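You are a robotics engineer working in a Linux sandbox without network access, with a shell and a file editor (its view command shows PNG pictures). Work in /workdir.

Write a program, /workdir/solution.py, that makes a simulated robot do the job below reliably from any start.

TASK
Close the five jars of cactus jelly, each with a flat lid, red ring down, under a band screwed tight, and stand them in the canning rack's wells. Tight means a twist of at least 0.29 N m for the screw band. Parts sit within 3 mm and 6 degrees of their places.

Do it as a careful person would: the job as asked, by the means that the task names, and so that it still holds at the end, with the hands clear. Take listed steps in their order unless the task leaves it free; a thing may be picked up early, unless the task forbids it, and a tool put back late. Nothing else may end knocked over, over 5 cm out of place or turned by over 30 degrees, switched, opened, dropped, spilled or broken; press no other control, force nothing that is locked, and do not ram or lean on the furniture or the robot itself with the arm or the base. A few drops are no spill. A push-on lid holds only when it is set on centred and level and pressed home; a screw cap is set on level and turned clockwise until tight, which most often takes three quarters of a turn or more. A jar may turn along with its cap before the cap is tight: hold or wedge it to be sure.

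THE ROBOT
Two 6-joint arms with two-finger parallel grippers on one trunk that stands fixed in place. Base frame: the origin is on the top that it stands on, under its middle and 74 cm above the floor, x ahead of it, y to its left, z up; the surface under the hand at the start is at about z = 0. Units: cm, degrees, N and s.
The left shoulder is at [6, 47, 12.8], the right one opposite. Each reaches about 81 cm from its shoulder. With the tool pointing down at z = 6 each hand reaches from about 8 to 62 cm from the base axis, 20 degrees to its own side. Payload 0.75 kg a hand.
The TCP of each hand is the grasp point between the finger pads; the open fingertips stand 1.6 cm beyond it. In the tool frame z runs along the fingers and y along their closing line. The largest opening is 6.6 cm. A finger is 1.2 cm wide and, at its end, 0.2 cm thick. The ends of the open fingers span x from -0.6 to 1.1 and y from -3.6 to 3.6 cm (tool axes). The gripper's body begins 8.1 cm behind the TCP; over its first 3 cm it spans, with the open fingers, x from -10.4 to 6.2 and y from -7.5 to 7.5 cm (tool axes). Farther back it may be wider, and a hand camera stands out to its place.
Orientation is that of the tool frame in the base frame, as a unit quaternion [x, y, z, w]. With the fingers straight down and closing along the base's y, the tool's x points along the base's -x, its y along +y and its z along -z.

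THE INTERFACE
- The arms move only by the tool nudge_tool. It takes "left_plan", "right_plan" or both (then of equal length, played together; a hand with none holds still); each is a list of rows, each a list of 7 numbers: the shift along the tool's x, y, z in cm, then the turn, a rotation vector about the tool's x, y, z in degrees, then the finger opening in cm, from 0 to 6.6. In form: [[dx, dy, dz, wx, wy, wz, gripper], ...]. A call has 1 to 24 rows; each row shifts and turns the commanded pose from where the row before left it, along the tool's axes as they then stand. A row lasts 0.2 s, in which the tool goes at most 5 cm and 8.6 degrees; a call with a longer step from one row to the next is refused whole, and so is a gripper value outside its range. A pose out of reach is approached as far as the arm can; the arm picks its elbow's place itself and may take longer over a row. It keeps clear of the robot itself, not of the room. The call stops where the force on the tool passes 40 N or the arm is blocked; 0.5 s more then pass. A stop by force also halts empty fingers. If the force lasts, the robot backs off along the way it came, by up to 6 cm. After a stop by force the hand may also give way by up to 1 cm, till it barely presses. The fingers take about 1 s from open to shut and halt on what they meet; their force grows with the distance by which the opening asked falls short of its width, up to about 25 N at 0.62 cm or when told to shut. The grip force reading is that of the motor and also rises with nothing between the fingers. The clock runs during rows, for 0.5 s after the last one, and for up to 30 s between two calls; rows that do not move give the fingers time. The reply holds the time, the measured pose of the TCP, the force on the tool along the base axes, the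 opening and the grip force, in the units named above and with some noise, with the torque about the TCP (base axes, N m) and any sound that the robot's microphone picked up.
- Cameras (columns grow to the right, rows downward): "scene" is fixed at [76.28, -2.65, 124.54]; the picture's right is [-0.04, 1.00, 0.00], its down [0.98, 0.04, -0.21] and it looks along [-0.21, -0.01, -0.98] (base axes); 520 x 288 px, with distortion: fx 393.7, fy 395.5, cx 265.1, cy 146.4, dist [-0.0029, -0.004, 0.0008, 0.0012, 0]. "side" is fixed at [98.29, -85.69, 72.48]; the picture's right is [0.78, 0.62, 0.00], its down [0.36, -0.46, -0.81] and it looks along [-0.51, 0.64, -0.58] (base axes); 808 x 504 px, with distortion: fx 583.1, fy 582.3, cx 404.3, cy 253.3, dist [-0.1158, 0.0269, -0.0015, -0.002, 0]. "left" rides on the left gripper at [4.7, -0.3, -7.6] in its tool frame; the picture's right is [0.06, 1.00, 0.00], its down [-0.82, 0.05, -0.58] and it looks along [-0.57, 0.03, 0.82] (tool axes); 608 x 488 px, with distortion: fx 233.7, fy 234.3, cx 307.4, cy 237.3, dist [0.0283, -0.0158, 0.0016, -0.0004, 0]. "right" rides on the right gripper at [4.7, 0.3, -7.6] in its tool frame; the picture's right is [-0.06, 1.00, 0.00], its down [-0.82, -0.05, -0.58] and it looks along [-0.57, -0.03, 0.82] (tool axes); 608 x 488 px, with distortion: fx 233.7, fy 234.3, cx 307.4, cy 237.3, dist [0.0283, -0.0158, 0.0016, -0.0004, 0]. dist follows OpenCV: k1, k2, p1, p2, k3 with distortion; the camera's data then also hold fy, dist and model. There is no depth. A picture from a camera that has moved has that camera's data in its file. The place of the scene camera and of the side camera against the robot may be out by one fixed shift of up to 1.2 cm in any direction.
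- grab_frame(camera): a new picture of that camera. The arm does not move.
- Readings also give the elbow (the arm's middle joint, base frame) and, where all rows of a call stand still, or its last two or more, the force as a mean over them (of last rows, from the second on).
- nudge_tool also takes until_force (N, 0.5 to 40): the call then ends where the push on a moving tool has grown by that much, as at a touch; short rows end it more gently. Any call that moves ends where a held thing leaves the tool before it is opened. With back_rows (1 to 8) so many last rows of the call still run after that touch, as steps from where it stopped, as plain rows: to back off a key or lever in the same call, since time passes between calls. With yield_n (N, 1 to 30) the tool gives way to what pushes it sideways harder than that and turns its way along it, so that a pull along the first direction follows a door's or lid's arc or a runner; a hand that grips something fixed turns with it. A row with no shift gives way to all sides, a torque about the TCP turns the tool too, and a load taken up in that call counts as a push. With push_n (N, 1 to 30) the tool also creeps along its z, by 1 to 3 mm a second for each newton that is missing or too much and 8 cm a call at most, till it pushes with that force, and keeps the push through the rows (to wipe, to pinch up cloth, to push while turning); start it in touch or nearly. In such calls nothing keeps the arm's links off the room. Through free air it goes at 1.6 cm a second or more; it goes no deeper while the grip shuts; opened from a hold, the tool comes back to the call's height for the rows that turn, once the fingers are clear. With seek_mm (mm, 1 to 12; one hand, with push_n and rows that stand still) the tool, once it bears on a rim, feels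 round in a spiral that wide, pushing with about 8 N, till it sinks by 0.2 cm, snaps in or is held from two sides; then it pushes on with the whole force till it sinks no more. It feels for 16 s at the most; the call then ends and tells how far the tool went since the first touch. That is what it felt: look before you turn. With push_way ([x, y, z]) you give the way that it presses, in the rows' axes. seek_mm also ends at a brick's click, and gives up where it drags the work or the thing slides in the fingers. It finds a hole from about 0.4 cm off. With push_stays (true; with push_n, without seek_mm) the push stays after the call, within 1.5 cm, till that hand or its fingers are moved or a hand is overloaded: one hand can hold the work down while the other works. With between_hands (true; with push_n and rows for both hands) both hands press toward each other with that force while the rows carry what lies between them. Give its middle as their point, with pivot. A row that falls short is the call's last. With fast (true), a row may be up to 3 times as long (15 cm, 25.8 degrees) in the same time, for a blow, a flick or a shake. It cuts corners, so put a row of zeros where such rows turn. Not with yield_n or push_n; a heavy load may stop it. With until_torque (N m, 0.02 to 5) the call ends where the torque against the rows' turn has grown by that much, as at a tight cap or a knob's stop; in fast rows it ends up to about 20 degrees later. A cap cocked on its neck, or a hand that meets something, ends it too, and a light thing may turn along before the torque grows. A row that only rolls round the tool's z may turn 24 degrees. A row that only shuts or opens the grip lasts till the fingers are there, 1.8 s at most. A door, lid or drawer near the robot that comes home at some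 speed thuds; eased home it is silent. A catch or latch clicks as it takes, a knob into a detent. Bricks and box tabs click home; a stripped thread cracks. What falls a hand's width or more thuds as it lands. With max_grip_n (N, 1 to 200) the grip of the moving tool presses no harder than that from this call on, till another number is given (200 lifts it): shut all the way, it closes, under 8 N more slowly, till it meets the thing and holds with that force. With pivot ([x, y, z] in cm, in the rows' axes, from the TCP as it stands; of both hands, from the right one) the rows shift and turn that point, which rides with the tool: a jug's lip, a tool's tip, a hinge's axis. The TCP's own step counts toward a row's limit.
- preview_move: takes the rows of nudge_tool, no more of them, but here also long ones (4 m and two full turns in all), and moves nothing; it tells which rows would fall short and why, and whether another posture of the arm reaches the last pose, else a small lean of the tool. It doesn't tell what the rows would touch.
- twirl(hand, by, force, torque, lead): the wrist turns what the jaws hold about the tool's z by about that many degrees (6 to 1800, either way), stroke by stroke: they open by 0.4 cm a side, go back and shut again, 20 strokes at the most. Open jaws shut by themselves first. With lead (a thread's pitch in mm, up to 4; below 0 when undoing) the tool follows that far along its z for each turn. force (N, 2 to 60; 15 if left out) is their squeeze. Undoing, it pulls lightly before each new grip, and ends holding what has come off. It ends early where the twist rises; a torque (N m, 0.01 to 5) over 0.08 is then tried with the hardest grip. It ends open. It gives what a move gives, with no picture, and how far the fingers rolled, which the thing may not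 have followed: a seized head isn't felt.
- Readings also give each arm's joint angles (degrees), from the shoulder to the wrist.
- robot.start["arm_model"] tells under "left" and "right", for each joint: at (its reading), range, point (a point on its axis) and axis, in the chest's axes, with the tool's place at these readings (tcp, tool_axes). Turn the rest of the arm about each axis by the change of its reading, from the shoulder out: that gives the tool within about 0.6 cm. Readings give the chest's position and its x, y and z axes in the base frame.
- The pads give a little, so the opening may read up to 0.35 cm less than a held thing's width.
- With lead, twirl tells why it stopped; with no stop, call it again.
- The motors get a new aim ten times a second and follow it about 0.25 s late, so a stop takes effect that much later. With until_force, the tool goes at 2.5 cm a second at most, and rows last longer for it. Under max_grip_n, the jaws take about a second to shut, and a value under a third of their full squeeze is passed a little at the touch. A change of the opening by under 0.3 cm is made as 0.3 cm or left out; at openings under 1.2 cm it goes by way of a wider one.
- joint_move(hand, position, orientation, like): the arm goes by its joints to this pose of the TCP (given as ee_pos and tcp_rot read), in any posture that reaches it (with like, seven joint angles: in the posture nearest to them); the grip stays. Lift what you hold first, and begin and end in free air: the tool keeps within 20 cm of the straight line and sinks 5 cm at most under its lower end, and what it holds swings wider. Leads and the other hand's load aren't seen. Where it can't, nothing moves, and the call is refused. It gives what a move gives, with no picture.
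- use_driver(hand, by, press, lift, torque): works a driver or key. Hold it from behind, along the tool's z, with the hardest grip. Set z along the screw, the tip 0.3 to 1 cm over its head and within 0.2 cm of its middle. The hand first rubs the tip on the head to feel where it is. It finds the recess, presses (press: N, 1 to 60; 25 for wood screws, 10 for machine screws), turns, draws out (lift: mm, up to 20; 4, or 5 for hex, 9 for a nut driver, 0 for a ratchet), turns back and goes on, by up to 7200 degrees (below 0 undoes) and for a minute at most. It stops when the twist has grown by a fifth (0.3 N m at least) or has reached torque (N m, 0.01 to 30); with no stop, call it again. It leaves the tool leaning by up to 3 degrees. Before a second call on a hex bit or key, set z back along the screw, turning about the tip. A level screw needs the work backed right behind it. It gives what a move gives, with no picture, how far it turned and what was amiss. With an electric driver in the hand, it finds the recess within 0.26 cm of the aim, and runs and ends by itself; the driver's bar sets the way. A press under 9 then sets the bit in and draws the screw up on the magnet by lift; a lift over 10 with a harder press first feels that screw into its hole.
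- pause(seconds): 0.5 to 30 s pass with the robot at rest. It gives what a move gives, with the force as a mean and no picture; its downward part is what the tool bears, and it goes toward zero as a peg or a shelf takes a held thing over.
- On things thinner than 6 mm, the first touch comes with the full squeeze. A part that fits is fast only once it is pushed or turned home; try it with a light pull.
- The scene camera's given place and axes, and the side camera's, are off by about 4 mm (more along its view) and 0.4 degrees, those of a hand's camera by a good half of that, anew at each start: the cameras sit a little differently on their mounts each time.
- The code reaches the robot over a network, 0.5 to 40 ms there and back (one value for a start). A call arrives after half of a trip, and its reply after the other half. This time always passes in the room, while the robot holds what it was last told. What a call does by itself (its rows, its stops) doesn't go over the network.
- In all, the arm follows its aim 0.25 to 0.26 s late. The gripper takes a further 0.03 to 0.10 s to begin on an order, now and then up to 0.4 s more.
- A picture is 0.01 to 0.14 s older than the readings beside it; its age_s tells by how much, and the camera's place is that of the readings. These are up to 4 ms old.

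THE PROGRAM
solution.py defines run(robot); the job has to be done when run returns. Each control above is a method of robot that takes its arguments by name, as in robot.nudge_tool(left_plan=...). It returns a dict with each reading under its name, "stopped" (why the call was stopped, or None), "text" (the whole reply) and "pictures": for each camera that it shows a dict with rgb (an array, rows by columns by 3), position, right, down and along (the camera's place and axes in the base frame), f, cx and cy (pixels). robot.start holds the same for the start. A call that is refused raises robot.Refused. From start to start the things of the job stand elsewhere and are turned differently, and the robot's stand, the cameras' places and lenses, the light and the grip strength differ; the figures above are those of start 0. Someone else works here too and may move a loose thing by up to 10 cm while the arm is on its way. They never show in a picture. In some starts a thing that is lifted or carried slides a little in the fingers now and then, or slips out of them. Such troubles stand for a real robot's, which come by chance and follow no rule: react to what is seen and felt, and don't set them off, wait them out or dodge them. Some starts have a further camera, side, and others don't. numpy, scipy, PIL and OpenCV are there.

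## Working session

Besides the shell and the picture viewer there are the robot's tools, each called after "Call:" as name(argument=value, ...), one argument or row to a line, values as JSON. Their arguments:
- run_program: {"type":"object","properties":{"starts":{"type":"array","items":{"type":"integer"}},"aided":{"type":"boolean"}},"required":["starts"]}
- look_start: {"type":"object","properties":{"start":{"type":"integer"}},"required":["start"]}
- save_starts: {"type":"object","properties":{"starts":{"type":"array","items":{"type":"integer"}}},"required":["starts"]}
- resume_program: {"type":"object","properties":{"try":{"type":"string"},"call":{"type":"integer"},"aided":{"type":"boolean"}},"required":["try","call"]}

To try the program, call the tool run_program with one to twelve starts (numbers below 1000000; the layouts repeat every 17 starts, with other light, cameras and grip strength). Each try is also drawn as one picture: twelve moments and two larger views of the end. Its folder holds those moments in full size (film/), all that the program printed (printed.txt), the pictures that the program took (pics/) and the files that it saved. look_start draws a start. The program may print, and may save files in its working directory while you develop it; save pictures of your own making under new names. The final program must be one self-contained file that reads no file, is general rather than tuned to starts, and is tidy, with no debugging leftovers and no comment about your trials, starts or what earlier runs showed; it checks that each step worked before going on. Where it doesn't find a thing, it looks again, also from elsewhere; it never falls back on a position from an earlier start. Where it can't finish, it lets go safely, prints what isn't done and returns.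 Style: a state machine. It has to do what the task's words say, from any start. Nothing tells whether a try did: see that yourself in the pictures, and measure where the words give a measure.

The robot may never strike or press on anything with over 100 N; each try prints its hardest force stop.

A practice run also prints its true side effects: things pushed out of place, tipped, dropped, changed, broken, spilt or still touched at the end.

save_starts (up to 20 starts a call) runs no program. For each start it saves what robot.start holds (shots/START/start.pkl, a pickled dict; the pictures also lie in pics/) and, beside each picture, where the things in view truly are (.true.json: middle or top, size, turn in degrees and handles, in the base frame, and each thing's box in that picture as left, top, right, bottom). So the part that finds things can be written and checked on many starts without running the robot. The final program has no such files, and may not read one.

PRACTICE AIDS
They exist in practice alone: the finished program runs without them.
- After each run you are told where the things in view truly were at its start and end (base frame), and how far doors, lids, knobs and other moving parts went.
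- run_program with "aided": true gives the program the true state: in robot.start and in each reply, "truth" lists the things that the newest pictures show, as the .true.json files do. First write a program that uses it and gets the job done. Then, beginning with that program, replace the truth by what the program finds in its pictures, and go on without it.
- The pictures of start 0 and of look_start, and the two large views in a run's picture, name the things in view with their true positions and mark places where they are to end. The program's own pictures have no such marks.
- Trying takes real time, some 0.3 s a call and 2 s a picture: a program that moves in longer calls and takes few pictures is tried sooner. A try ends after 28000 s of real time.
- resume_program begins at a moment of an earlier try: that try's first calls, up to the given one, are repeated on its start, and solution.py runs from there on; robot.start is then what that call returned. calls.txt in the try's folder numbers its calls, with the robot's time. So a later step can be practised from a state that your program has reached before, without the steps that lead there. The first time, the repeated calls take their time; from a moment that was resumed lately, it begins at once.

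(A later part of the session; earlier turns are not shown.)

Call:
run_program(
  starts=[285,280],
  aided=true,
)

```text
start 285: the program ran to its end; ended at 238 s after 181 calls; force stops 0; side effects: none; picture: runs/138_start285/film.png
truly, at the start (base frame, cm): canning rack middle [57.1, -9.4, 1.9], turned 179.0 degrees; jelly jar middle [53.3, -39.3, 5.8], turned 122.0 degrees; flat lid middle [64.0, 11.0, 2.4], turned 93.0 degrees; jelly jar middle [67.5, -29.2, 5.8], turned -5.0 degrees; flat lid middle [63.5, 21.4, 2.4], turned 93.0 degrees; jelly jar middle [48.1, -49.1, 5.8], turned -86.0 degrees; flat lid middle [62.9, 31.8, 2.4], turned 93.0 degrees; jelly jar middle [64.1, -38.1, 5.8], turned -3.0 degrees; flat lid middle [62.4, 42.2, 2.4], turned 93.0 degrees; jelly jar middle [57.0, -52.0, 5.8], turned -179.0 degrees; flat lid middle [52.8, 15.6, 2.4], turned 93.0 degrees; screw band middle [42.1, 9.9, 1.8], turned 93.0 degrees; screw band middle [36.5, 20.2, 1.8], turned 110.0 degrees; screw band middle [34.7, 31.0, 1.7], turned -168.0 degrees; screw band middle [40.4, 41.0, 1.8], turned 93.0 degrees; screw band middle [51.9, 41.0, 1.8], turned 18.0 degrees
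truly, at the end (base frame, cm): canning rack middle [57.1, -9.4, 1.9], turned 179.0 degrees; jelly jar middle [53.3, -39.3, 5.8], turned 122.0 degrees; flat lid middle [64.0, 11.0, 2.4], turned 93.0 degrees; jelly jar middle [67.5, -29.2, 5.8], turned -5.0 degrees; flat lid middle [63.5, 21.4, 2.4], turned 93.0 degrees; jelly jar middle [48.1, -49.1, 5.8], turned -86.0 degrees; flat lid middle [62.9, 31.8, 2.4], turned 93.0 degrees; jelly jar middle [64.1, -38.1, 5.8], turned -3.0 degrees; flat lid middle [62.4, 42.2, 2.4], turned 93.0 degrees; jelly jar middle [57.0, -52.0, 5.8], turned -179.0 degrees; flat lid middle [43.8, 28.2, 1.2], turned 148.0 degrees; screw band middle [42.1, 9.9, 1.8], turned 93.0 degrees; screw band middle [36.5, 20.2, 1.8], turned 110.0 degrees; screw band middle [34.7, 31.0, 1.7], turned -168.0 degrees; screw band middle [40.4, 41.0, 1.8], turned 93.0 degrees; screw band middle [51.9, 41.0, 1.8], turned 18.0 degrees

start 280: the program ran to its end; ended at 249 s after 186 calls; force stops 0; side effects: none; picture: runs/138_start280/film.png
truly, at the start (base frame, cm): canning rack middle [54.5, -9.8, 1.9], turned 87.0 degrees; jelly jar middle [55.3, -52.2, 5.8], turned -106.0 degrees; flat lid middle [63.9, 11.5, 2.4], turned 90.0 degrees; jelly jar middle [57.1, -29.0, 5.8], turned 12.0 degrees; flat lid middle [63.8, 21.9, 2.4], turned 90.0 degrees; jelly jar middle [68.3, -33.8, 5.8], turned -177.0 degrees; flat lid middle [63.8, 32.3, 2.4], turned 90.0 degrees; jelly jar middle [42.1, -50.7, 5.8], turned 152.0 degrees; flat lid middle [63.7, 42.7, 2.4], turned 90.0 degrees; jelly jar middle [42.7, -33.0, 5.8], turned 167.0 degrees; flat lid middle [52.8, 16.7, 2.4], turned 90.0 degrees; screw band middle [41.9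, 11.4, 1.8], turned 90.0 degrees; screw band middle [41.8, 21.8, 1.8], turned 90.0 degrees; screw band middle [41.8, 32.2, 1.8], turned 90.0 degrees; screw band middle [39.1, 44.2, 1.8], turned -120.0 degrees; screw band middle [52.7, 37.5, 1.8], turned 90.0 degrees
truly, at the end (base frame, cm): canning rack middle [54.5, -9.8, 1.9], turned 87.0 degrees; jelly jar middle [55.3, -52.2, 5.8], turned -106.0 degrees; flat lid middle [63.9, 11.5, 2.4], turned 90.0 degrees; jelly jar middle [57.1, -29.0, 5.8], turned 12.0 degrees; flat lid middle [63.8, 21.9, 2.4], turned 90.0 degrees; jelly jar middle [68.3, -33.8, 5.8], turned -177.0 degrees; flat lid middle [63.8, 32.3, 2.4], turned 90.0 degrees; jelly jar middle [42.1, -50.7, 5.8], turned 152.0 degrees; flat lid middle [63.7, 42.7, 2.4], turned 90.0 degrees; jelly jar middle [42.7, -33.0, 5.8], turned 167.0 degrees; flat lid middle [48.8, 27.8, 1.2], turned 97.0 degrees; screw band middle [41.9, 11.4, 1.8], turned 90.0 degrees; screw band middle [41.8, 21.8, 1.8], turned 90.0 degrees; screw band middle [41.8, 32.2, 1.8], turned 90.0 degrees; screw band middle [39.1, 44.2, 1.8], turned -120.0 degrees; screw band middle [52.8, 37.5, 1.8], turned 90.0 degrees
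```

```bash
cd /workdir; cp w/clean_134.py solution.py; for s in 285 280; do echo == $s; sed -n '/== try 0/,$p' runs/138_start$s/log.txt | grep -v "new" | cut -c1-150; done
```

```text
== 285
55 == try 0
58 examine lid [44.83 29.07  1.5 ] lean 1.0 q 0.80 1.00 | true [45.4, 28.8, 1.2] d [-0.57  0.27  0.12] tilt 0
66 at [ 0.39 -0.22  0.43] [ 6.7 -4.9 -0.3]
68 pinch 6.06 lid [44.73 29.15  1.51] lean 0.8 q 0.80 1.00 | true [45.3, 28.8, 1.2] d [-0.57  0.35  0.13] tilt 0
68    heel [45.91 28.57  1.23] [ 4.  -2.6  1.3]
72 pinch 6.50 lid [43.91 29.56  1.55] lean 1.0 q 0.80 1.00 | true [45.1, 29.0, 1.2] d [-1.19  0.56  0.17] tilt 0
72    heel [45.08 28.98  1.27] [ 3.7 -3.   0.9]
72 w 6.5
78 FAIL the fingers have missed the lid
82 == try 1
84 examine lid [44.45 29.21  1.48] lean 1.1 q 0.83 1.00 | true [45.0, 29.0, 1.2] d [-0.55  0.2   0.1 ] tilt 0
91 at [ 0.26 -0.14  0.48] [ 6.6 -3.9 -0.9]
93 pinch 6.18 lid [44.41 29.28  1.46] lean 1.1 q 0.83 1.00 | true [45.0, 28.9, 1.2] d [-0.59  0.38  0.08] tilt 0
93    heel [45.45 28.78  1.23] [ 5.  -2.1  0.1]
97 pinch 6.50 lid [43.8  29.41  1.47] lean 1.1 q 0.83 1.00 | true [44.9, 28.9, 1.2] d [-1.11  0.51  0.09] tilt 0
97    heel [44.83 28.9   1.24] [ 6.2 -4.3  0.7]
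97 w 6.5
103 FAIL the fingers have missed the lid
107 == try 2
109 examine lid [44.31 29.14  1.46] lean 0.9 q 0.79 1.00 | true [44.9, 28.9, 1.2] d [-0.59  0.23  0.08] tilt 0
115 at [ 0.33 -0.01  0.49] [ 7.  -1.6  0.8]
117 pinch 6.03 lid [44.15 29.12  1.46] lean 1.0 q 0.79 1.00 | true [44.6, 28.9, 1.2] d [-0.45  0.21  0.08] tilt 0
117    heel [45.33 28.91  1.24] [ 6.5 -1.7  1.1]
121 pinch 6.50 lid [43.27 29.22  1.48] lean 1.2 q 0.79 1.00 | true [44.5, 28.8, 1.2] d [-1.23  0.42  0.1 ] tilt 0
121    heel [44.44 29.02  1.26] [ 7.1 -1.8  0.7]
121 w 6.5
127 FAIL the fingers have missed the lid
131 == try 3
133 examine lid [43.87 28.97  1.48] lean 0.9 q 0.80 1.00 | true [44.4, 28.7, 1.2] d [-0.53  0.27  0.1 ] tilt 0
138 at [ 0.41 -0.24  0.46] [ 6.5 -4.4  0. ]
140 pinch 6.06 lid [43.8  29.06  1.48] lean 1.0 q 0.80 1.00 | true [44.4, 28.9, 1.2] d [-0.61  0.16  0.1 ] tilt 0
140    heel [44.89 28.31  1.23] [ 4.6 -4.   0.9]
144 pinch 6.47 lid [42.83 29.58  1.51] lean 1.2 q 0.80 1.00 | true [44.1, 29.0, 1.2] d [-1.27  0.59  0.13] tilt 0
144    heel [43.93 28.84  1.25] [ 3.1 -2.4  0.1]
146 hold lid q 0.75 0.96 moved [ 0.65 -0.38  0.01] 0.8 w 6.47 7.9 ahead/up [-0.58  0.28] True
146 hold lid [43.57 29.3   4.07] lean 0.7 q 0.75 0.96 | true [44.1, 29.1, 3.7] d [-0.53  0.21  0.19] tilt 1
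146 OK
148 hold lid q 0.70 0.96 moved [-0.02  0.   -0.01] 0.1 w 6.47 7.4 ahead/up [-0.6   0.27] True
148 hold lid [43.46 29.25  4.08] lean 0.5 q 0.70 0.96 | true [44.0, 29.0, 3.7] d [-0.55  0.25  0.2 ] tilt 0
157 == try 4
160 examine lid [43.92 28.93  1.54] lean 0.4 q 0.71 1.00 | true [44.5, 28.6, 1.2] d [-0.58  0.33  0.16] tilt 0
165 at [ 0.21 -0.29  0.48] [ 7.5 -1.2  1.7]
167 pinch 6.09 lid [43.72 29.    1.54] lean 0.7 q 0.71 1.00 | true [44.1, 28.4, 1.2] d [-0.38  0.6   0.16] tilt 0
167    heel [44.79 28.66  1.31] [ 4.8 -1.6  0. ]
171 pinch 6.50 lid [42.86 29.06  1.55] lean 0.8 q 0.71 1.00 | true [43.8, 28.4, 1.2] d [-0.94  0.66  0.17] tilt 0
171    heel [43.93 28.72  1.31] [ 6.2 -3.1  0.7]
171 w 6.5
177 FAIL the fingers have missed the lid
== 280
63 == try 0
66 examine lid [50.98 27.57  1.48] lean 0.5 q 0.71 1.00 | true [50.8, 27.6, 1.2] d [ 0.18 -0.04  0.1 ] tilt 0
71 at [ 0.32 -0.1   0.57] [ 8.1 -3.4 -0.4]
73 pinch 6.04 lid [50.99 27.7   1.49] lean 0.6 q 0.71 1.00 | true [50.8, 27.8, 1.2] d [ 0.19 -0.11  0.11] tilt 0
73    heel [52.1  27.26  1.35] [ 7.1 -3.1  0.5]
77 pinch 6.50 lid [49.96 27.97  1.48] lean 0.6 q 0.71 1.00 | true [50.4, 27.8, 1.2] d [-0.44  0.17  0.1 ] tilt 0
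77    heel [51.07 27.54  1.35] [2.4 0.6 1.8]
77 w 6.5
83 FAIL the fingers have missed the lid
87 == try 1
89 examine lid [50.55 27.73  1.47] lean 0.5 q 0.67 1.00 | true [50.4, 27.8, 1.2] d [ 0.15 -0.07  0.09] tilt 0
94 at [ 0.5  -0.14  0.57] [ 9.  -3.7 -0.9]
96 pinch 5.94 lid [50.5  27.83  1.48] lean 0.4 q 0.67 1.00 | true [50.4, 27.9, 1.2] d [ 0.1  -0.07  0.1 ] tilt 0
96    heel [51.8  27.35  1.34] [ 8.8 -2.9  0.8]
100 pinch 6.50 lid [49.64 28.09  1.5 ] lean 0.6 q 0.67 1.00 | true [50.3, 27.9, 1.2] d [-0.66  0.19  0.12] tilt 0
100    heel [50.93 27.62  1.36] [ 7.1 -3.5 -0.6]
100 w 6.5
106 FAIL the fingers have missed the lid
110 == try 2
112 examine lid [50.53 27.86  1.48] lean 0.9 q 0.56 1.00 | true [50.3, 27.9, 1.2] d [ 0.24 -0.04  0.1 ] tilt 0
115 at [ 0.29 -0.07  0.57] [ 6.5 -2.5 -1.3]
117 pinch 5.74 lid [50.39 27.81  1.52] lean 0.5 q 0.56 1.00 | true [49.8, 27.9, 1.2] d [ 0.59 -0.09  0.14] tilt 0
117    heel [51.52 27.57  1.38] [ 5.9 -2.   0.1]
122 pinch 6.14 lid [49.7  28.03  1.51] lean 0.9 q 0.56 1.00 | true [49.6, 28.0, 1.2] d [0.11 0.03 0.13] tilt 0
122    heel [50.83 27.78  1.37] [ 8.9 -2.3  0.1]
126 pinch 6.47 lid [48.86 28.08  1.53] lean 0.4 q 0.56 1.00 | true [49.4, 27.9, 1.2] d [-0.53  0.18  0.15] tilt 0
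126    heel [49.99 27.82  1.38] [ 4.3 -2.3  0.7]
128 hold lid q 0.61 0.96 moved [ 0.68 -0.19  0.04] 0.5 w 6.47 8.0 ahead/up [-0.45  0.2 ] True
128 hold lid [49.45 27.95  4.08] lean 1.0 q 0.61 0.96 | true [49.3, 28.0, 3.7] d [ 0.14 -0.04  0.2 ] tilt 1
128 OK
130 hold lid q 0.55 0.97 moved [ 0.01 -0.   -0.07] 0.4 w 6.47 8.6 ahead/up [-0.44  0.12] True
130 hold lid [50.69 27.82  4.14] lean 0.4 q 0.55 0.97 | true [50.5, 27.9, 3.8] d [ 0.19 -0.08  0.16] tilt 0
139 == try 3
142 examine lid [50.75 27.91  1.47] lean 0.5 q 0.71 1.00 | true [50.5, 28.0, 1.2] d [ 0.25 -0.09  0.09] tilt 0
147 at [ 0.27 -0.39  0.58] [ 8.2 -4.4  1. ]
149 pinch 5.64 lid [50.61 27.98  1.46] lean 0.4 q 0.71 1.00 | true [50.0, 28.2, 1.2] d [ 0.61 -0.22  0.08] tilt 0
149    heel [51.58 27.09  1.32] [ 5.4 -2.9  1.7]
153 pinch 6.34 lid [49.91 28.69  1.47] lean 0.5 q 0.71 1.00 | true [50.0, 28.4, 1.2] d [-0.09  0.29  0.09] tilt 0
153    heel [50.88 27.8   1.33] [ 5.8 -2.9  1.3]
155 hold lid q 0.70 0.97 moved [ 0.3  -0.33  0.06] 0.3 w 6.34 7.4 ahead/up [-0.87  0.22] True
155 hold lid [49.83 28.5   3.92] lean 1.1 q 0.70 0.97 | true [49.6, 28.5, 3.6] d [0.23 0.01 0.14] tilt 1
155 OK
157 hold lid q 0.52 0.97 moved [ 0.03 -0.04 -0.02] 0.5 w 6.34 7.9 ahead/up [-0.83  0.19] True
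157 hold lid [50.73 27.78  4.09] lean 0.8 q 0.52 0.97 | true [50.5, 27.8, 3.8] d [ 0.23 -0.02  0.11] tilt 0
165 == try 4
168 examine lid [50.54 27.86  1.47] lean 1.4 q 0.53 1.00 | true [50.4, 28.0, 1.2] d [ 0.14 -0.14  0.09] tilt 0
173 at [0.28 0.01 0.58] [ 7.5 -1.4 -1.9]
175 pinch 5.97 lid [50.41 27.8   1.51] lean 0.9 q 0.53 1.00 | true [50.1, 27.9, 1.2] d [ 0.31 -0.09  0.13] tilt 0
175    heel [51.55 27.8   1.38] [ 3.4 -1.5  0.3]
179 pinch 6.47 lid [49.57 27.93  1.48] lean 1.5 q 0.53 1.00 | true [50.0, 27.9, 1.2] d [-0.43  0.03  0.1 ] tilt 0
179    heel [50.7  27.93  1.35] [ 4.9 -1.3 -0.4]
181 hold lid q 0.27 0.94 moved [0.3  0.04 0.29] 1.7 w 6.47 7.2 ahead/up [-0.83  0.43] True
181 hold lid q 0.16 0.89 moved [0.14 0.1  0.59] 2.3 w 6.47 7.2 ahead/up [-1.    0.73] True
181 hold lid q 0.26 0.86 moved [1.09 0.11 1.39] 19.1 w 6.47 7.2 ahead/up [-0.05  1.53] True
181 FAIL the lid does not sit in the fingers as it should
```

```bash
cd /workdir && wc -l src/*.py && grep -n "def take_lid" -A95 src/f_job.py
```

```text
   100 src/a_base.py
   428 src/b_vision.py
   496 src/c_arm.py
   106 src/d_find.py
   188 src/e_room.py
  1387 src/f_job.py
    72 src/z_dev.py
  2777 total
940:    def take_lid(self, lid=None):
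941-        def grips(lid):
942-            """A lid that lies askew is best taken along the way that it has strayed on the jar, or that it slopes on the mat."""
943-            normal, height = lid.normal if lid.lean > 4 else UP, lid.centre[2] - self.room.floor(lid.centre)
944-            yaw = arm.facing(lid.centre)
945-            if self.under(lid):
946-                yield from itertools.islice(lid_grips(yaw + wrap(2 * (bearing(self.work.centre - lid.centre) - yaw)) / 2, normal, 0.8), 4)
947-            elif lid.lean > 9:
948-                yaw += np.clip(wrap(2 * (bearing(normal) - yaw)) / 2, -55, 55)
949-                height = max(height - np.sin(lid.lean * RADIAN) - 0.25, 0.85)
950-            yield from lid_grips(yaw + self.change, normal, 0.36 if self.under(lid) or height < 0.85 else height)
951-
952-        arm = self.left
953-        lid, grip = self.choose("lid", lid, grips)
954-        for _ in range(2):
955-            arm.travel(HEEL, lid.centre + 3.2 * UP, grip.r)
956-            lid = self.recheck(lid)
957-            grip = self.best_grip(arm, [lid], grips, self.under(lid))[1]
958-            if size(to_vector(grip.r @ arm.aim[1].T)) < 30:
959-                break
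960-        flat = lid.centre[2] - self.room.floor(lid.centre) < 0.85
961-        at, beyond_it = lid.centre + grip.offset - 0.3 * flat * UP, 1.7 * unit(cross(grip.r[:, 1], lid.normal))
962-        beyond_it[2] = max(beyond_it[2], 0.0)
963-        arm.put(HEEL, at + beyond_it + 1.6 * UP, grip.r, step=1.0, exact=0.1)
964-        arm.put(HEEL, at + beyond_it, step=0.5, exact=None if flat else 0.1, learn=not flat)
965-        arm.put(HEEL, at, step=0.4, learn=not flat)
966-        log("at", arm.pose[0] + arm.pose[1] @ HEEL - at, arm.read("contact_force"))  # DEV
967-        self.room.forget(lid)
968-        arm.hold(lid)
969-        if not 6.0 < self.pinch_lid(-unit(beyond_it), 6.32 if flat else 0.0 if self.under(lid) else 6.04) < (6.5 if flat else 6.4):
970-            log("w", arm.width)  # DEV
971-            self.leave(arm)
972-            raise Trouble("the fingers have missed the lid")
973-        arm.shift(3 * UP, step=1.0)
974-        if 1.2 < lid.centre[2] - self.room.floor(lid.centre) < 2.2:
975-            self.room.learn(Part("puck", lid.foot))
976-        self.check_hold(arm)
977-        return self.set_lid if self.work else self.next_step
978-
979-    def pinch_lid(self, back, wanted):
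980-        """Fingers that close beyond a lid's middle stand too narrow. They have centred it, and can open and draw farther back."""
981-        arm = self.left
982-        for _ in range(3):
983-            width = arm.fingers(5.6, force=LID_SQUEEZE)
984-            tell(self, "pinch %.2f" % width, arm.carried, True); log("   heel", arm.pose[0] + arm.pose[1] @ HEEL, arm.read("contact_force"))  # DEV
985-            if width > wanted:
986-                return width
987-            arm.open()
988-            arm.shift(min(2.2 * (wanted + 0.15 - width), 1.0) * back, step=0.3, learn=False)
989-        return arm.fingers(5.6, force=LID_SQUEEZE)
990-
991-    def nudge_lid(self, lid):
992-        """A lid that overhangs the rim is pushed toward the middle with the shut fingertips, till it drops into its seat."""
993-        def nudges(lid):
994-            for way, pitch in itertools.product((inward, -inward), (0, 10)):
995-                grip = Grip(PAD, jar.centre - lid.centre - 0.45 * UP, attitude(bearing(way), pitch - 10 * (way is not inward)))
996-                tips = box((TIP_FRONT, TIP_BACK), (0, 0), (TIP_Z, TIP_Z)) - PAD
997-                home, out = 3.4 + (tips @ grip.r.T @ inward).max(), apart(lid.centre, jar.centre) + 0.8
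998-                grip.stops = [grip.offset - (home + off) * inward + up * UP for off, up in ((out, 3), (out, 0), (0, 0), (1, 0), (1, 4))]
999-                yield grip
1000-
1001-        arm, jar, inward = self.left, self.work, unit(at_height(self.work.centre - lid.centre, 0))
1002-        arm.fingers(0.0)
1003-        grip = self.best_grip(arm, [lid], nudges, [jar])[1]
1004-        above, *push = lid.centre + grip.stops
1005-        arm.travel(PAD, above, grip.r, exact=0.1)
1006-        for at, step, exact in zip(push, (0.6, 0.15, 0.4, 0.8), (0.08, 0.1, None, None)):
1007-            arm.put(PAD, at, step=step, exact=exact)
1008-            log("nudge", arm.pose[0] + arm.pose[1] @ PAD - at, arm.read("contact_force"))  # DEV
1009-        self.setbacks += 1
1010-        return self.inspect_station
1011-
1012-    def over_jar(self, kind):
1013-        """Brings the held part over the jar, and measures both; the jar shows a top of this kind."""
1014-        arm, top = self.left, self.work.centre
1015-        r = self.carrying_attitude(arm, top)
1016-        ahead = 1.5 if kind == "lid" else 5.0 - 0.115 * angle_between(r[:, 2], -UP)
1017-        arm.travel(arm.held.centre, top + 4.2 * UP + ahead * cross(r[:, 1], UP), r, exact=0.2)
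1018-        expected = top + (kind == "lid") * LID_RISE * UP
1019-        found = locate(self.check_hold(arm), kind, expected, UP, 1.0, 0.4, 2.0)
1020-        log("under it", found.centre - top, "q %.2f %.2f" % (found.quality, found.shown))  # DEV
1021-        if found.quality < 0.42 or found.shown < 0.12 or abs(found.centre[2] - expected[2]) > 0.35:
1022-            raise Trouble("the jar is not where it was")
1023-        self.work.centre = at_height(found.centre, top[2])
1024-
1025-    def lower_on_jar(self, height, above, beside=0.0):
1026-        """Levels the held part a little above the jar, and lowers it till its top is this much higher than the rim."""
1027-        arm, top = self.left, self.work.centre + beside + height * UP
1028-        arm.put(arm.held.centre, top + (above + 0.5) * UP, levelled(arm.aim[1], arm.held), step=0.8)
1029-        arm.put(arm.held.centre, top + above * UP, step=0.25, exact=0.05)
1030-        log("above", arm.carried.centre - top - above * UP)  # DEV
1031-        arm.put(arm.held.centre, top, step=0.3, learn=False)
1032-        log("lowered", arm.carried.centre - top, arm.read("contact_force"))  # DEV
1033-
1034-    def set_lid(self):
1035-        arm = self.left
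```

```bash
cd /workdir && cat src/c_arm.py
```

```text
# ---------------------------------------------------------------- the arms

OPEN = 6.6
JOINTS = [0, 1, 3, 4, 5, 6]
BACKLASH = np.array([0.25, 0.2, 0.56, 0.1, 0.16, 0.33])
SOFTNESS = np.array([0.23, 0.23, 0.25, 0.0, 0.0, 0.0])  # degrees per N m
# How far off the readings may be: joint zeros (degrees), the arm's foot, the tool's place (cm) and its turn.
ERROR_SPREAD = np.array([1.5, 0.6, 0.6, 3.0, 3.0, 3.0, 1.0, 0.4, 0.5, 0.3, 0.3, 0.3, 0.4, 0.4, 0.4])


# The hand's bulk in the tool frame: rail, mount, camera and wrist, and one finger counted from its pad.
PALM = np.vstack([box((-2.5, 2.5), (-7.5, 7.5), (-8.1, -11.1)), box((-10.4, -6.0), (-2.2, 2.2), (-8.0, -12.0)),
                  box((3.2, 6.2), (-1.8, 1.8), (-7.6, -11.0)), box((-2.5, 2.5), (-2.5, 2.5), (-11.1, -22.5))])
FINGER = np.vstack([box((-2.0, 2.35), (0.75, 4.3), (-5.6, -8.0)), *(
    np.linspace(tip, root, 8) for tip, root in (([TIP_BACK, TIP_THICK, TIP_Z], [2.3, 3.3, -5.4]), ([TIP_BACK, 0, TIP_Z], [2.3, 0.7, -5.4]),
                                               ([TIP_FRONT, 0, TIP_Z], [-2.3, 0.6, -4.4]), ([TIP_FRONT, TIP_THICK, TIP_Z], [-2.3, 2.6, -5.4])))])
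# The links' undersides, from their joints: toward the next joint, along the joint's axis, and up.
UPPER_ARM = np.vstack([box((12.0, 30.0), (-2.2, 2.2), (-1.4, -1.4), 1.2), box((28.3, 28.3), (-4.7, 4.7), (-7.6, -1.4), 1.2)]) @ turn(EY, 11.3)
FOREARM = np.vstack([box((0.0, 6.0), (-5.1, 5.1), (-1.7, -1.7), 1.5), box((7.5, 30.0), (-2.4, 2.4), (-2.2, -2.2), 1.6)])
BERTH, LOW_BERTH = 2.0, 1.4  # the room that the arms like to keep round them, and what will do to keep a jar low
LEAST_BEND = 32.0  # a straighter elbow is hard to steer


class Link:
    """The robot and its newest readings."""

    def __init__(self, robot):
        self.robot, self.reading = robot, robot.start
        self.count = 0  # DEV
        self.truth = robot.start.get("truth")  # DEV

    def call(self, name, **arguments):
        self.count += 1  # DEV
        try:
            reply = getattr(self.robot, name)(**arguments)
        except self.robot.Refused as refusal:
            raise Trouble(f"the robot refused a call ({refusal})") from refusal
        if "left_ee_pos" in reply:
            self.reading = reply
        self.truth = reply.get("truth") or self.truth  # DEV
        return reply


class Linkage:
    """An arm's kinematics, and the errors of its readings as far as its camera has shown them."""

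    def __init__(self, start, hand):
        model, chest, origin = start["arm_model"][hand], np.array(start["chest axes"]).T, start["chest position"]
        self.zero, self.limits = np.array(model["at"])[JOINTS], np.array(model["range"])[JOINTS]
        self.points = np.array(model["point"])[JOINTS] @ chest.T + origin
        self.axes = unit(np.array(model["axis"])[JOINTS] @ chest.T)
        u, _, v = np.linalg.svd(chest @ np.array(model["tool_axes"]).T)
        self.tool = chest @ model["tcp"] + origin, u @ v
        self.error = np.zeros(len(ERROR_SPREAD))
        self.sightings = []

    def chain(self, q):
        """The tool's pose as it is read at these angles, and each joint's place and axis."""
        rotation, shift, points, axes = np.eye(3), np.zeros(3), [], []
        for point, axis, angle in zip(self.points, self.axes, q - self.zero):
            points.append(rotation @ point + shift)
            axes.append(rotation @ axis)
            joint = turn(axis, angle)
            rotation, shift = rotation @ joint, shift + rotation @ (point - joint @ point)
        return rotation @ self.tool[0] + shift, rotation @ self.tool[1], np.array(points), np.array(axes)

    def true_chain(self, q):
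        p, r, points, axes = self.chain(q + self.error[:6])
        foot, shift, twist = self.error[6:].reshape(3, 3)
        return p + foot + r @ shift, r @ to_matrix(twist), points + foot, axes

    @staticmethod
    def jacobian(point, points, axes):
        return np.vstack([cross(axes, point - points).T * RADIAN, axes.T])

    def angles(self, reading, hand):
        """The joint angles, refined by the finer readings of the tool and the elbow."""
        rough = np.array(reading[hand + "_joint angles"])[JOINTS]
        p, r, points, axes = self.chain(rough)
        elbow = self.jacobian(points[2], points, axes)[:3] * [1, 1, 0, 0, 0, 0]
        seen = Rotation.from_quat(reading[hand + "_tcp_rot"]).as_matrix()
        misfit = np.r_[reading[hand + "_ee_pos"] - p, to_vector(seen @ r.T), reading[hand + "_elbow"] - points[2]]
        weight = 1 / np.repeat([0.01, 0.04, 0.015, 0.04, 0.04], 3)
        rows = np.vstack([self.jacobian(p, points, axes), elbow, np.eye(6)]) * weight[:, None]
        return rough + np.linalg.lstsq(rows, np.r_[misfit, np.zeros(6)] * weight, rcond=None)[0]

    def solve(self, p, r, q, point=np.zeros(3)):
        """Angles near q for a true pose, and the miss. Where wrist or elbow get straight, it turns round the tool's point."""
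        q, goal = np.array(q, float), p + r @ point
        weight = np.array([120, 120, 120, 5, 5, 0.5])
        for _ in range(40):
            at, axes_now, points, axes = self.true_chain(q)
            at = at + axes_now @ point
            misfit = np.r_[goal - at, to_vector(r @ axes_now.T)]
            calm = np.eye(6)[3] * max(np.cos(q[4] * RADIAN), 0) ** 16 / 6
            bend = np.eye(6)[2] * 4.0 * (q[2] < LEAST_BEND)
            rows = np.vstack([self.jacobian(at, points, axes) * weight[:, None], calm, bend, 0.02 * np.eye(6)])
            step = np.linalg.lstsq(rows, np.r_[misfit * weight, -calm @ q, bend @ (LEAST_BEND - q), np.zeros(6)], rcond=None)[0]
            q = np.clip(q + step / max(1, np.abs(step).max() / 15), *(self.limits + [3, -3]).T)
            if np.abs(step).max() < 0.005:
                break
        return q, size(misfit * [1, 1, 1, 0.1, 0.1, 0.02])

    def calibrate(self):
        """Finds the errors under which all sightings of each part agree, with level tops at their places as far as known."""
        known = dict(sighting[1:3] for sighting in self.sightings)
        keys, count, places = list(known), len(self.error), {}
        expected, spread = np.concatenate(list(known.values())), np.tile([0.5, 0.5, 0.1], len(keys))
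        given = ~np.isnan(expected)
        for slack in (10.0, 4.0, 2.0, 2.0, 2.0):
            chains = {q: self.true_chain(np.array(q)) for q in {sighting[0] for sighting in self.sightings}}
            basis, rows, misfits = np.eye(count + 3 * len(keys)), [], []
            for q, key, _, eye, centre, normal in self.sightings:
                p, r, points, axes = chains[q]
                at, up, sight, column = p + r @ centre, r @ normal, r @ (centre - eye), count + 3 * keys.index(key)
                row, weight = np.zeros((5, len(basis))), np.eye(5) / 0.05
                row[:3, :count] = np.c_[self.jacobian(at, points, axes)[:3], np.eye(3), r, cross(r.T, at - p).T * RADIAN]
                row[3:, :count] = np.c_[cross(axes, up).T, np.zeros((3, 6)), cross(r.T, up).T][:2] * RADIAN
                row[:3, column:column + 3] = -np.eye(3)
                far = max(size(sight), 15)
                weight[:3, :3] = np.vstack([spokes(unit(sight), 4)[:2] / (0.0025 * far), unit(sight) / (0.0007 * far ** 2)])
                rows.append(weight @ row)
                misfits.append(weight @ np.r_[places.setdefault(key, at) - at, -up[:2]])
            rows = np.vstack([*rows, (basis[count:] / spread[:, None])[given]])
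            misfits = np.concatenate([*misfits, ((expected - np.concatenate([places[key] for key in keys])) / spread)[given]])
            weighted, prior = rows.T / (1 + (misfits / slack) ** 2), basis[:count] / ERROR_SPREAD[:, None]
            step = np.linalg.solve(weighted @ rows + prior.T @ prior, weighted @ misfits - prior.T @ (self.error / ERROR_SPREAD))
            self.error = self.error + step[:count]
            places = {key: places[key] + shift for key, shift in zip(keys, step[count:].reshape(-1, 3))}
        self.fitness = np.median(np.abs(misfits[:5 * len(self.sightings)].reshape(-1, 5)), 0)  # DEV
        return places


class Arm:
    """Moves one hand by true poses, making up for the joints' friction, and takes its pictures."""
    slipped = False  # DEV

    def __init__(self, link, hand, room):
        self.link, self.hand, self.room, self.model = link, hand, room, Linkage(link.robot.start, hand)
        self.shoulder, self.opening, self.load, self.held = self.model.points[1], OPEN, 0.0, None
        self.known, self.camera_errors = (None, None), []
        self.astray = self.slipped = False
        self.restart()

    def read(self, name):
        return np.array(self.link.reading[f"{self.hand}_{name}"])

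    @property
    def q(self):
        if self.known[0] is not self.link.reading:
            self.known = self.link.reading, self.model.angles(self.link.reading, self.hand)
        return self.known[1]

    @property
    def pose(self):
        return self.model.true_chain(self.q)[:2]

    @property
    def width(self):
        return float(self.read("gripper_width"))

    @property
    def carried(self):
        return self.held.moved(*self.pose)

    @property
    def gripping(self):
        return not self.slipped and self.width > max(self.opening + 0.08, 0.3)

    def touches(self, part):
        """Whether both fingers bear on a part that is given in the tool frame."""
        face = np.vstack([np.linspace([x, 0, TIP_Z], [1.9 * x - 0.5, 0.16, 0], 4) for x in (TIP_FRONT, 0.4, TIP_BACK)])
        return all(-1.3 < part.distance((face + EY * self.width / 2) * [1, side, 1]).min() < 0.35 for side in (1, -1))

    def hold(self, part, load=0.0):
        p, r = self.pose
        self.held, self.load, self.slipped = part.moved(-r.T @ p, r.T), load, False

    @contextmanager
    def unladen(self, opening=None):
        """For plans that are to leave what is held out of account, or need another opening."""
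        before = self.held, self.opening
        self.held, self.opening = None, self.opening if opening is None else opening
        try:
            yield
        finally:
            self.held, self.opening = before

    def restart(self):
        """After a stop the robot's command is where the tool stands."""
        self.command, self.bias, self.aim, self.anchor = self.model.chain(self.q)[:2], np.zeros(6), self.pose, PAD

    def facing(self, p):
        return bearing(np.asarray(p) - self.shoulder)

    def play(self, rows, **options):
        for first in range(0, len(rows), 24):
            plan = [[float(v) for v in row] for row in rows[first:first + 24]]
            reply = self.link.call("nudge_tool", **{self.hand + "_plan": plan}, **options)
            self.astray = self.astray or any("out of reach" in name for name in reply)
            if any("out of reach" in name for name in reply): print("  !", self.link.count, [v for k, v in reply.items() if "reach" in k])  # DEV
            if reply["stopped"]: print("  ! stop", self.link.count, [l for l in reply["text"].split("\n") if l.startswith(self.hand + "_") and l[len(self.hand) + 1] in "ecg" or ":" not in l[:22]], len(plan))  # DEV
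            if reply["stopped"]:
                self.slipped = self.slipped or "left the tool" in reply["stopped"]
                self.restart()
                raise (Jam if "force on the tool" in reply["stopped"] else Trouble)(reply["stopped"].split(";")[0])

    def send(self, commands):
        """Commands one set of joint angles after the other."""
        rows = []
        for command in commands:
            (p0, r0), (p, r) = self.command, self.model.chain(command)[:2]
            spin = to_vector(r0.T @ r)
            n = int(max(1, np.ceil(size(p - p0) / 4.9), np.ceil(size(spin) / 8.5)))
            rows += [[*((r0 @ to_matrix(spin * i / n)).T @ (p - p0) / n), *(spin / n), self.opening] for i in range(n)]
            self.command = p, r
        self.play(rows)

    def lead(self, q, way, push=0.0):
        """How far the joints' command has to be ahead for them to move this way and push down with this force."""
        p, r, points, axes = self.model.chain(q)
        levers = [self.model.jacobian(at, points, axes)[2] / RADIAN / 100 for at in (p, points[2], points[4], p - 10 * r[:, 2])]
        torque = levers[0] * (self.load - push)
        burden = np.eye(6)[1] * (sum(levers[1:]) + 0.12 * torque)
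        sag = 1.25 * burden + 0.9 * np.eye(6)[1] + SOFTNESS * torque * [1, 0.35, 1, 1, 1, 1]
        return self.bias + sag + way * (BACKLASH + 0.5 * np.abs(burden))

    def track(self, path, learn=True):
        """Follows joint angles; each joint is led by its backlash, in the way that it is moving."""
        path = np.vstack([self.q, path])
        ways = np.clip(np.diff(path, axis=0) * (len(path) - 1) / 0.06, -1, 1)
        commands = [q + self.lead(q, way) for q, way in zip(path, np.vstack([ways[0], ways]))]
        self.send(commands[int(len(ways) == 1):])
        if learn:
            miss = path[-1] - self.q
            self.bias = np.clip(self.bias + (abs(ways[-1]) > 0.9) * np.where(abs(miss) > 0.25, 0.8, 0.5) * miss, -2.5, 2.5)

    def line(self, q, point, at, r, step, spin_step=6.0):
        """The postures that take a point of the tool from where it is in a posture straight to a place."""
        p0, r0 = self.model.true_chain(q)[:2]
        spin, first, path = to_vector(r0.T @ r), p0 + r0 @ point, []
        n = int(max(1, np.ceil(size(at - first) / step), np.ceil(size(spin) / spin_step)))
        for share in np.arange(1, n + 1) / n:
            axes = r0 @ to_matrix(spin * share)
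            q, miss = self.model.solve(first + share * (at - first) - axes @ point, axes, q, point)
            if miss > (1.2 if share == 1 else 2.0):
                raise Trouble(f"the {self.hand} hand does not reach {at.round()}")
            path.append(q)
        return path

    def put(self, point, at, r=None, step=2.0, spin_step=6.0, exact=None, learn=True):
        """Takes a point of the tool straight to a place, and to within exact cm if that is given."""
        r = self.aim[1] if r is None else r
        self.track(self.line(self.q, point, at, r, step, spin_step), learn)
        self.aim, self.anchor = (at - r @ point, r), point
        if exact:
            self.settle(point, exact)

    def rub(self, point, at, step=0.3):
        """A move in touch with something. To a stretched arm a rub reads as a great force, so it tells of a stop rather than failing."""
        with suppress(Jam):
            self.put(point, at, step=step, learn=False)
            return True
        return False

    def room_along(self, point, poses, spare):
        """The least room and ease on straight lines from here through these places and attitudes."""
        path = [self.q]
        try:
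            for at, r in poses:
                path += self.line(path[-1], point, at, r, 2.5, 8.0)
        except Trouble:
            return -np.inf
        return min(min(self.room_at(q, spare), self.ease(q)) for q in path[1:])

    def shift(self, by, **options):
        self.put(self.anchor, self.aim[0] + self.aim[1] @ self.anchor + by, **options)

    def settle(self, point, exact):
        """Trims the pose with as few joints as will do, since each joint that moves lands a little off."""
        weight, before = 1 / np.repeat([0.03, 0.4], 3), np.inf
        for _ in range(5):
            p, r, points, axes = self.model.true_chain(self.q)
            goal_p, goal_r = self.model.true_chain(self.model.solve(*self.aim, self.q, point)[0])[:2]
            misfit = np.r_[goal_p + goal_r @ point - p - r @ point, to_vector(goal_r @ r.T)]
            if size(misfit[:3]) < exact and size(misfit[3:]) < 1 or size(misfit[:3]) > max(0.3, 0.85 * before):
                return
            before, choices = size(misfit[:3]), []
            for base, shoulder, elbow, roll in itertools.product((0, 1), repeat=4):
                rows = self.model.jacobian(p + r @ point, points, axes) * weight[:, None] * [base, shoulder, elbow, 1, 1, roll]
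                step = np.linalg.solve(rows.T @ rows + 0.3 * np.eye(6), rows.T @ (misfit * weight))
                cost = size(rows @ step - misfit * weight) ** 2 + size(0.08 * rows) ** 2 + 0.3 * step @ step
                choices.append((cost, step))
            self.track([self.q + min(choices, key=lambda choice: choice[0])[1]])

    def posture(self, point, at, r, near=None):
        """Joint angles, with elbow and wrist both bent, that put a point of the tool at a place; None if there are none."""
        if near is None:
            base = self.model.zero[0] + self.model.axes[0, 2] * (self.facing(at) - self.facing(self.model.tool[0]))
            near = [base, 10, 80, 0, max(90 - angle_between(r[:, 2], -UP), 45), 0]
        q, miss = self.model.solve(at - r @ point, r, near, point)
        return q if miss < 0.25 and q[4] > 8 else None

    @staticmethod
    def ease(q):
        """How far a posture is from a straight elbow, a straight wrist and the end of the roll, on the scale of room."""
        return min(0.1 * (q[2] - 28), 0.13 * (q[4] - 6), 0.1 * (169 - abs(q[5])))

    def bulk(self, q):
        """Points that fill the arm's links, the hand and what it holds."""
        p, r, points, axes = self.model.true_chain(q)
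        finger, elbow = FINGER + [0, self.opening / 2, 0], points[2] + (self.shoulder - points[1]) / 2
        tool = np.vstack([PALM, finger, finger * [1, -1, 1], *([self.held.outline()] if self.held else [])])
        links = [start + shape @ np.array([unit(end - start), axes[1], cross(unit(end - start), axes[1])])
                 for start, end, shape in ((self.shoulder, elbow, UPPER_ARM), (elbow, points[4], FOREARM))]
        return np.vstack([p + tool @ r.T, *links])

    def room_at(self, q, spare=()):
        if q is None:
            return -np.inf
        points, mount = self.bulk(q), Part("arm's foot", self.shoulder + 4 * UP)
        return min(self.room.distance(points, spare), mount.distance(points[:len(PALM)]).min())

    def raised(self, q, level):
        """The posture lifted till the hand is above a level, and drawn in as far as keeps the elbow bent and off the card."""
        (p, r), rise = self.model.true_chain(q)[:2], level - self.bulk(q)[:-len(UPPER_ARM) - len(FOREARM), 2].min()
        wanted, options = min(self.room.card_distance(self.bulk(q)) - 0.1, BERTH), [(-np.inf, q)]
        for pull in (0.0, 0.3, 0.6, 1.0) if rise > 0 else ():
            lifted = self.posture(np.zeros(3), p + rise * (UP - pull * heading(self.facing(p))), r, q)
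            if lifted is not None:
                options.append((min(self.room.card_distance(self.bulk(lifted)), wanted) + min(self.ease(lifted) - 1, 0), lifted))
                if options[-1][0] == wanted:
                    break
        return max(options, key=lambda option: option[0])[1]

    def stages(self, q0, q1, step):
        """Into how many steps of this length the move between two postures falls."""
        (p0, r0), (p1, r1) = self.model.true_chain(q0)[:2], self.model.true_chain(q1)[:2]
        spin = max(size(to_vector(r0.T @ r1)), np.abs(q1 - q0).max())
        return int(np.ceil(max(size(p1 - p0) / step, spin / (1.8 * step))))

    def between(self, a, b):
        return np.linspace(a, b, self.stages(a, b, 2.5) + 1)

    def detour(self, start, goal, spare):
        """A level way round what stands between two postures, nearer to the shoulder or farther out; None if there is none."""
        least, ways = min(LOW_BERTH, self.room_at(start, spare), self.room_at(goal, spare)) - 0.05, [(0.0, [start])]
        for q in np.linspace(start, goal, int(self.stages(start, goal, 9.0)) + 2)[1:]:
            (p, r), reached = self.model.true_chain(q)[:2], []
            stops = [goal] if np.allclose(q, goal) else [
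                self.posture(PAD, p + r @ PAD - pull * heading(self.facing(p)), turn(UP, off) @ r, q)
                for pull, off in itertools.product(range(-9, 25, 3), (0, 22, -22))]
            for stop in stops:
                if stop is not None and self.ease(stop) > 0.3 and self.room_at(stop, spare) > least:
                    options = sorted(((cost + size(stop - way[-1]) ** 2, way) for cost, way in ways), key=lambda option: option[0])
                    free = ((cost, [*way, stop]) for cost, way in options[:6]
                            if all(self.room_at(on, spare) > least for on in self.between(way[-1], stop)[1:-1]))
                    reached += itertools.islice(free, 1)
            ways = reached
            if not ways:
                return None
        return ways[0][1]

    def route(self, start, goal, spare):
        """The lowest way between two postures that has room, as the postures at its corners. Glass goes round rather than over."""
        routes = []
        for level, around in [(0.0, False), (4.0, False), (6.2, False), *[(6.2, True)] * bool(self.load),
                              *((level, False) for level in (9.0, 12.2, 13.2, 17.0, 22.0, 29.0))]:
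            ends = [self.raised(start, level), self.raised(goal, level)]
            corners = [start, *(around and self.detour(*ends, spare) or ends), goal]
            gaps = np.array([self.room_at(q, spare) for a, b in zip(corners, corners[1:]) for q in self.between(a, b)])
            steps = 0.3 * np.arange(len(gaps)) - 0.3
            wanted = np.minimum(LOW_BERTH - 0.1 if self.load else BERTH, np.minimum(gaps[0] + steps, gaps[-1] + steps[::-1]) - 0.1 * around)
            routes.append((np.min(gaps - wanted), corners))
            if routes[-1][0] >= 0:
                break
        spare_room, corners = max(routes, key=lambda route: route[0])
        if self.load: log("route", level, around, len(corners), "%.2f" % spare_room)  # DEV
        if spare_room < 0: print("  ! tight route", self.hand, round(spare_room, 2))  # DEV
        if spare_room < -BERTH:
            raise NoWay(f"there is no free way for the {self.hand} arm")
        return corners

    def travel(self, point, at, r, spare=(), exact=None):
        """Takes a point of the tool to a place, round what is in the way, starting and stopping gently."""
        goal = self.posture(point, at, r)
        if goal is None:
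            raise Trouble(f"the {self.hand} hand does not reach {at.round()}")
        if self.astray:
            self.astray = False
            self.link.call("joint_move", hand=self.hand, position=self.read("ee_pos").tolist(),
                           orientation=self.read("tcp_rot").tolist(), like=self.read("joint angles").tolist())
            self.restart()
        corners = self.route(self.q, goal, spare)
        for a, b in zip(corners, corners[1:]):
            count = self.stages(a, b, 2.0 if self.load else 3.5)
            stops = np.linspace(a, b, int(np.ceil(count / 19)) + 1)
            for first, last in zip(stops, stops[1:]):
                speeds = np.r_[0.3, 0.7, np.ones(int(np.ceil(count / (len(stops) - 1))) - 1), 0.6, 0.25]
                self.track(first + np.outer(np.cumsum(speeds) / speeds.sum(), last - first))
        self.aim, self.anchor = (at - r @ point, r), point
        if exact:
            self.settle(point, exact)

    def try_view(self, place, distance, pitch, roll=0.0, yaw=0.0, study_fingers=False):
        """A picture of a place from this distance; the hand leans and turns otherwise where it must."""
        aside = np.copysign(0.5 * distance + 1.5, -self.held.centre[1] - 1) if self.held else 0.0
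        point = np.array([4.7 - 0.14 * distance, aside, 0.99 * distance - 7.6])
        for off, more in itertools.product((0, 20, -20), (0, 7, 14, -7, 21, 28, -14, 35, 42, -21)):
            r = attitude(self.facing(place) + yaw + off, pitch + more, roll)
            if self.room_at(self.posture(point, place, r)) > 0.5 * BERTH:
                with suppress(NoWay):
                    self.travel(point, place, r)
                    shot = self.look(study_fingers)
                    if self.held:
                        shot.hide(self.carried.outline(), 4)
                    return shot

    def view(self, place, *pose, **options):
        shot = self.try_view(place, *pose, **options)
        if not shot:
            raise Trouble(f"the {self.hand} camera gets no view of {place.round()}")
        return shot

    def park(self):
        """Draws the hand back above the arm's own side of the top."""
        at = at_height(self.shoulder, 24.0) + 30.0 * EX
        if size(self.pose[0] - at) > 5:
            self.travel(PAD, at, attitude(0.0, 15.0))

    def fingers(self, *openings, force=200.0):
        self.opening = openings[-1]
        self.play([[0, 0, 0, 0, 0, 0, opening] for opening in openings], max_grip_n=force)
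        return self.width

    def open(self):
        """The gripper leaves out small changes, so from a light grip it opens by way of a narrower aim."""
        for detour, force in (([], 200.0), ([OPEN - 0.5], 4.0), ([OPEN - 0.5], 200.0)):
            if self.opening < OPEN or self.width < OPEN - 0.06 or self.read("finger_force") > 2.5:
                self.fingers(*detour, OPEN, force=force)

    def let_go(self, opening=OPEN):
        self.held, self.load = None, 0.0
        if opening < OPEN:
            self.fingers(opening)
        else:
            self.open()

    def withdraw(self):
        """Lifts the hand off whatever it was at."""
        p, r = self.aim = self.pose
        if not self.held:
            self.let_go(OPEN if self.opening > 3 else 2.6)
        if p[2] < 15 or self.room_at(self.q) < 1:
            ways = [[(p + r @ WAIST + 4.5 * UP, turn(r[:, 1], -more) @ r)] for more in (0, 5, 10)]
            way = max(ways, key=lambda way: min(self.room_along(WAIST, way, [self.room.rack, *self.room.parts]), 0.8))
            with suppress(Trouble):
                self.put(WAIST, *way[0], step=0.7, learn=False)

    def release(self):
        """The last resort: what is held is lowered till it touches, and let go."""
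        with suppress(Trouble):
            if self.held:
                down = 2.0 * self.pose[1][2]
                self.play([[*-down, 0, 0, 0, self.opening]] * int(self.pose[0][2] / 2), until_force=15.0)
        with suppress(Trouble):
            self.let_go(OPEN if self.opening > 3 else 2.6)
            self.play([[0, 0, -2.0, 0, 0, 0, self.opening]] * 3)

    def look(self, study_fingers=False):
        """A picture of the hand camera, placed in the true frame."""
        shot = Shot(self.link.call("grab_frame", camera=self.hand)["pictures"][self.hand])
        p, r = self.model.chain(self.q)[:2]
        shot.move(-r.T @ p, r.T)
        shot.q = self.q
        if study_fingers:
            self.camera_errors.append(camera_error(shot, *finger_edges(self.width), (14, 9, 5, 3, 2)))
        best = sorted(self.camera_errors, key=lambda error: -error[2])[:5]
        shot.origin = shot.origin + (np.median([error[0] for error in best], 0) if best else 0)
        shot.hide_fingers(np.zeros(3), np.eye(3), self.width)
        shot.tool = np.zeros(3), np.eye(3)
        self.place(shot)
        keep(self, shot)  # DEV
        return shot

    def place(self, shot):
        """Puts a shot where the newest calibration has it."""
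        (p0, r0), (p, r) = shot.tool, self.model.true_chain(shot.q)[:2]
        shot.move(p - r @ r0.T @ p0, r @ r0.T)
        shot.tool = p, r

    def note(self, shot, key, place, seen):
        p, r = shot.tool
        self.model.sightings.append((tuple(shot.q), key, place, (shot.origin - p) @ r, (seen.centre - p) @ r, seen.normal @ r))
```

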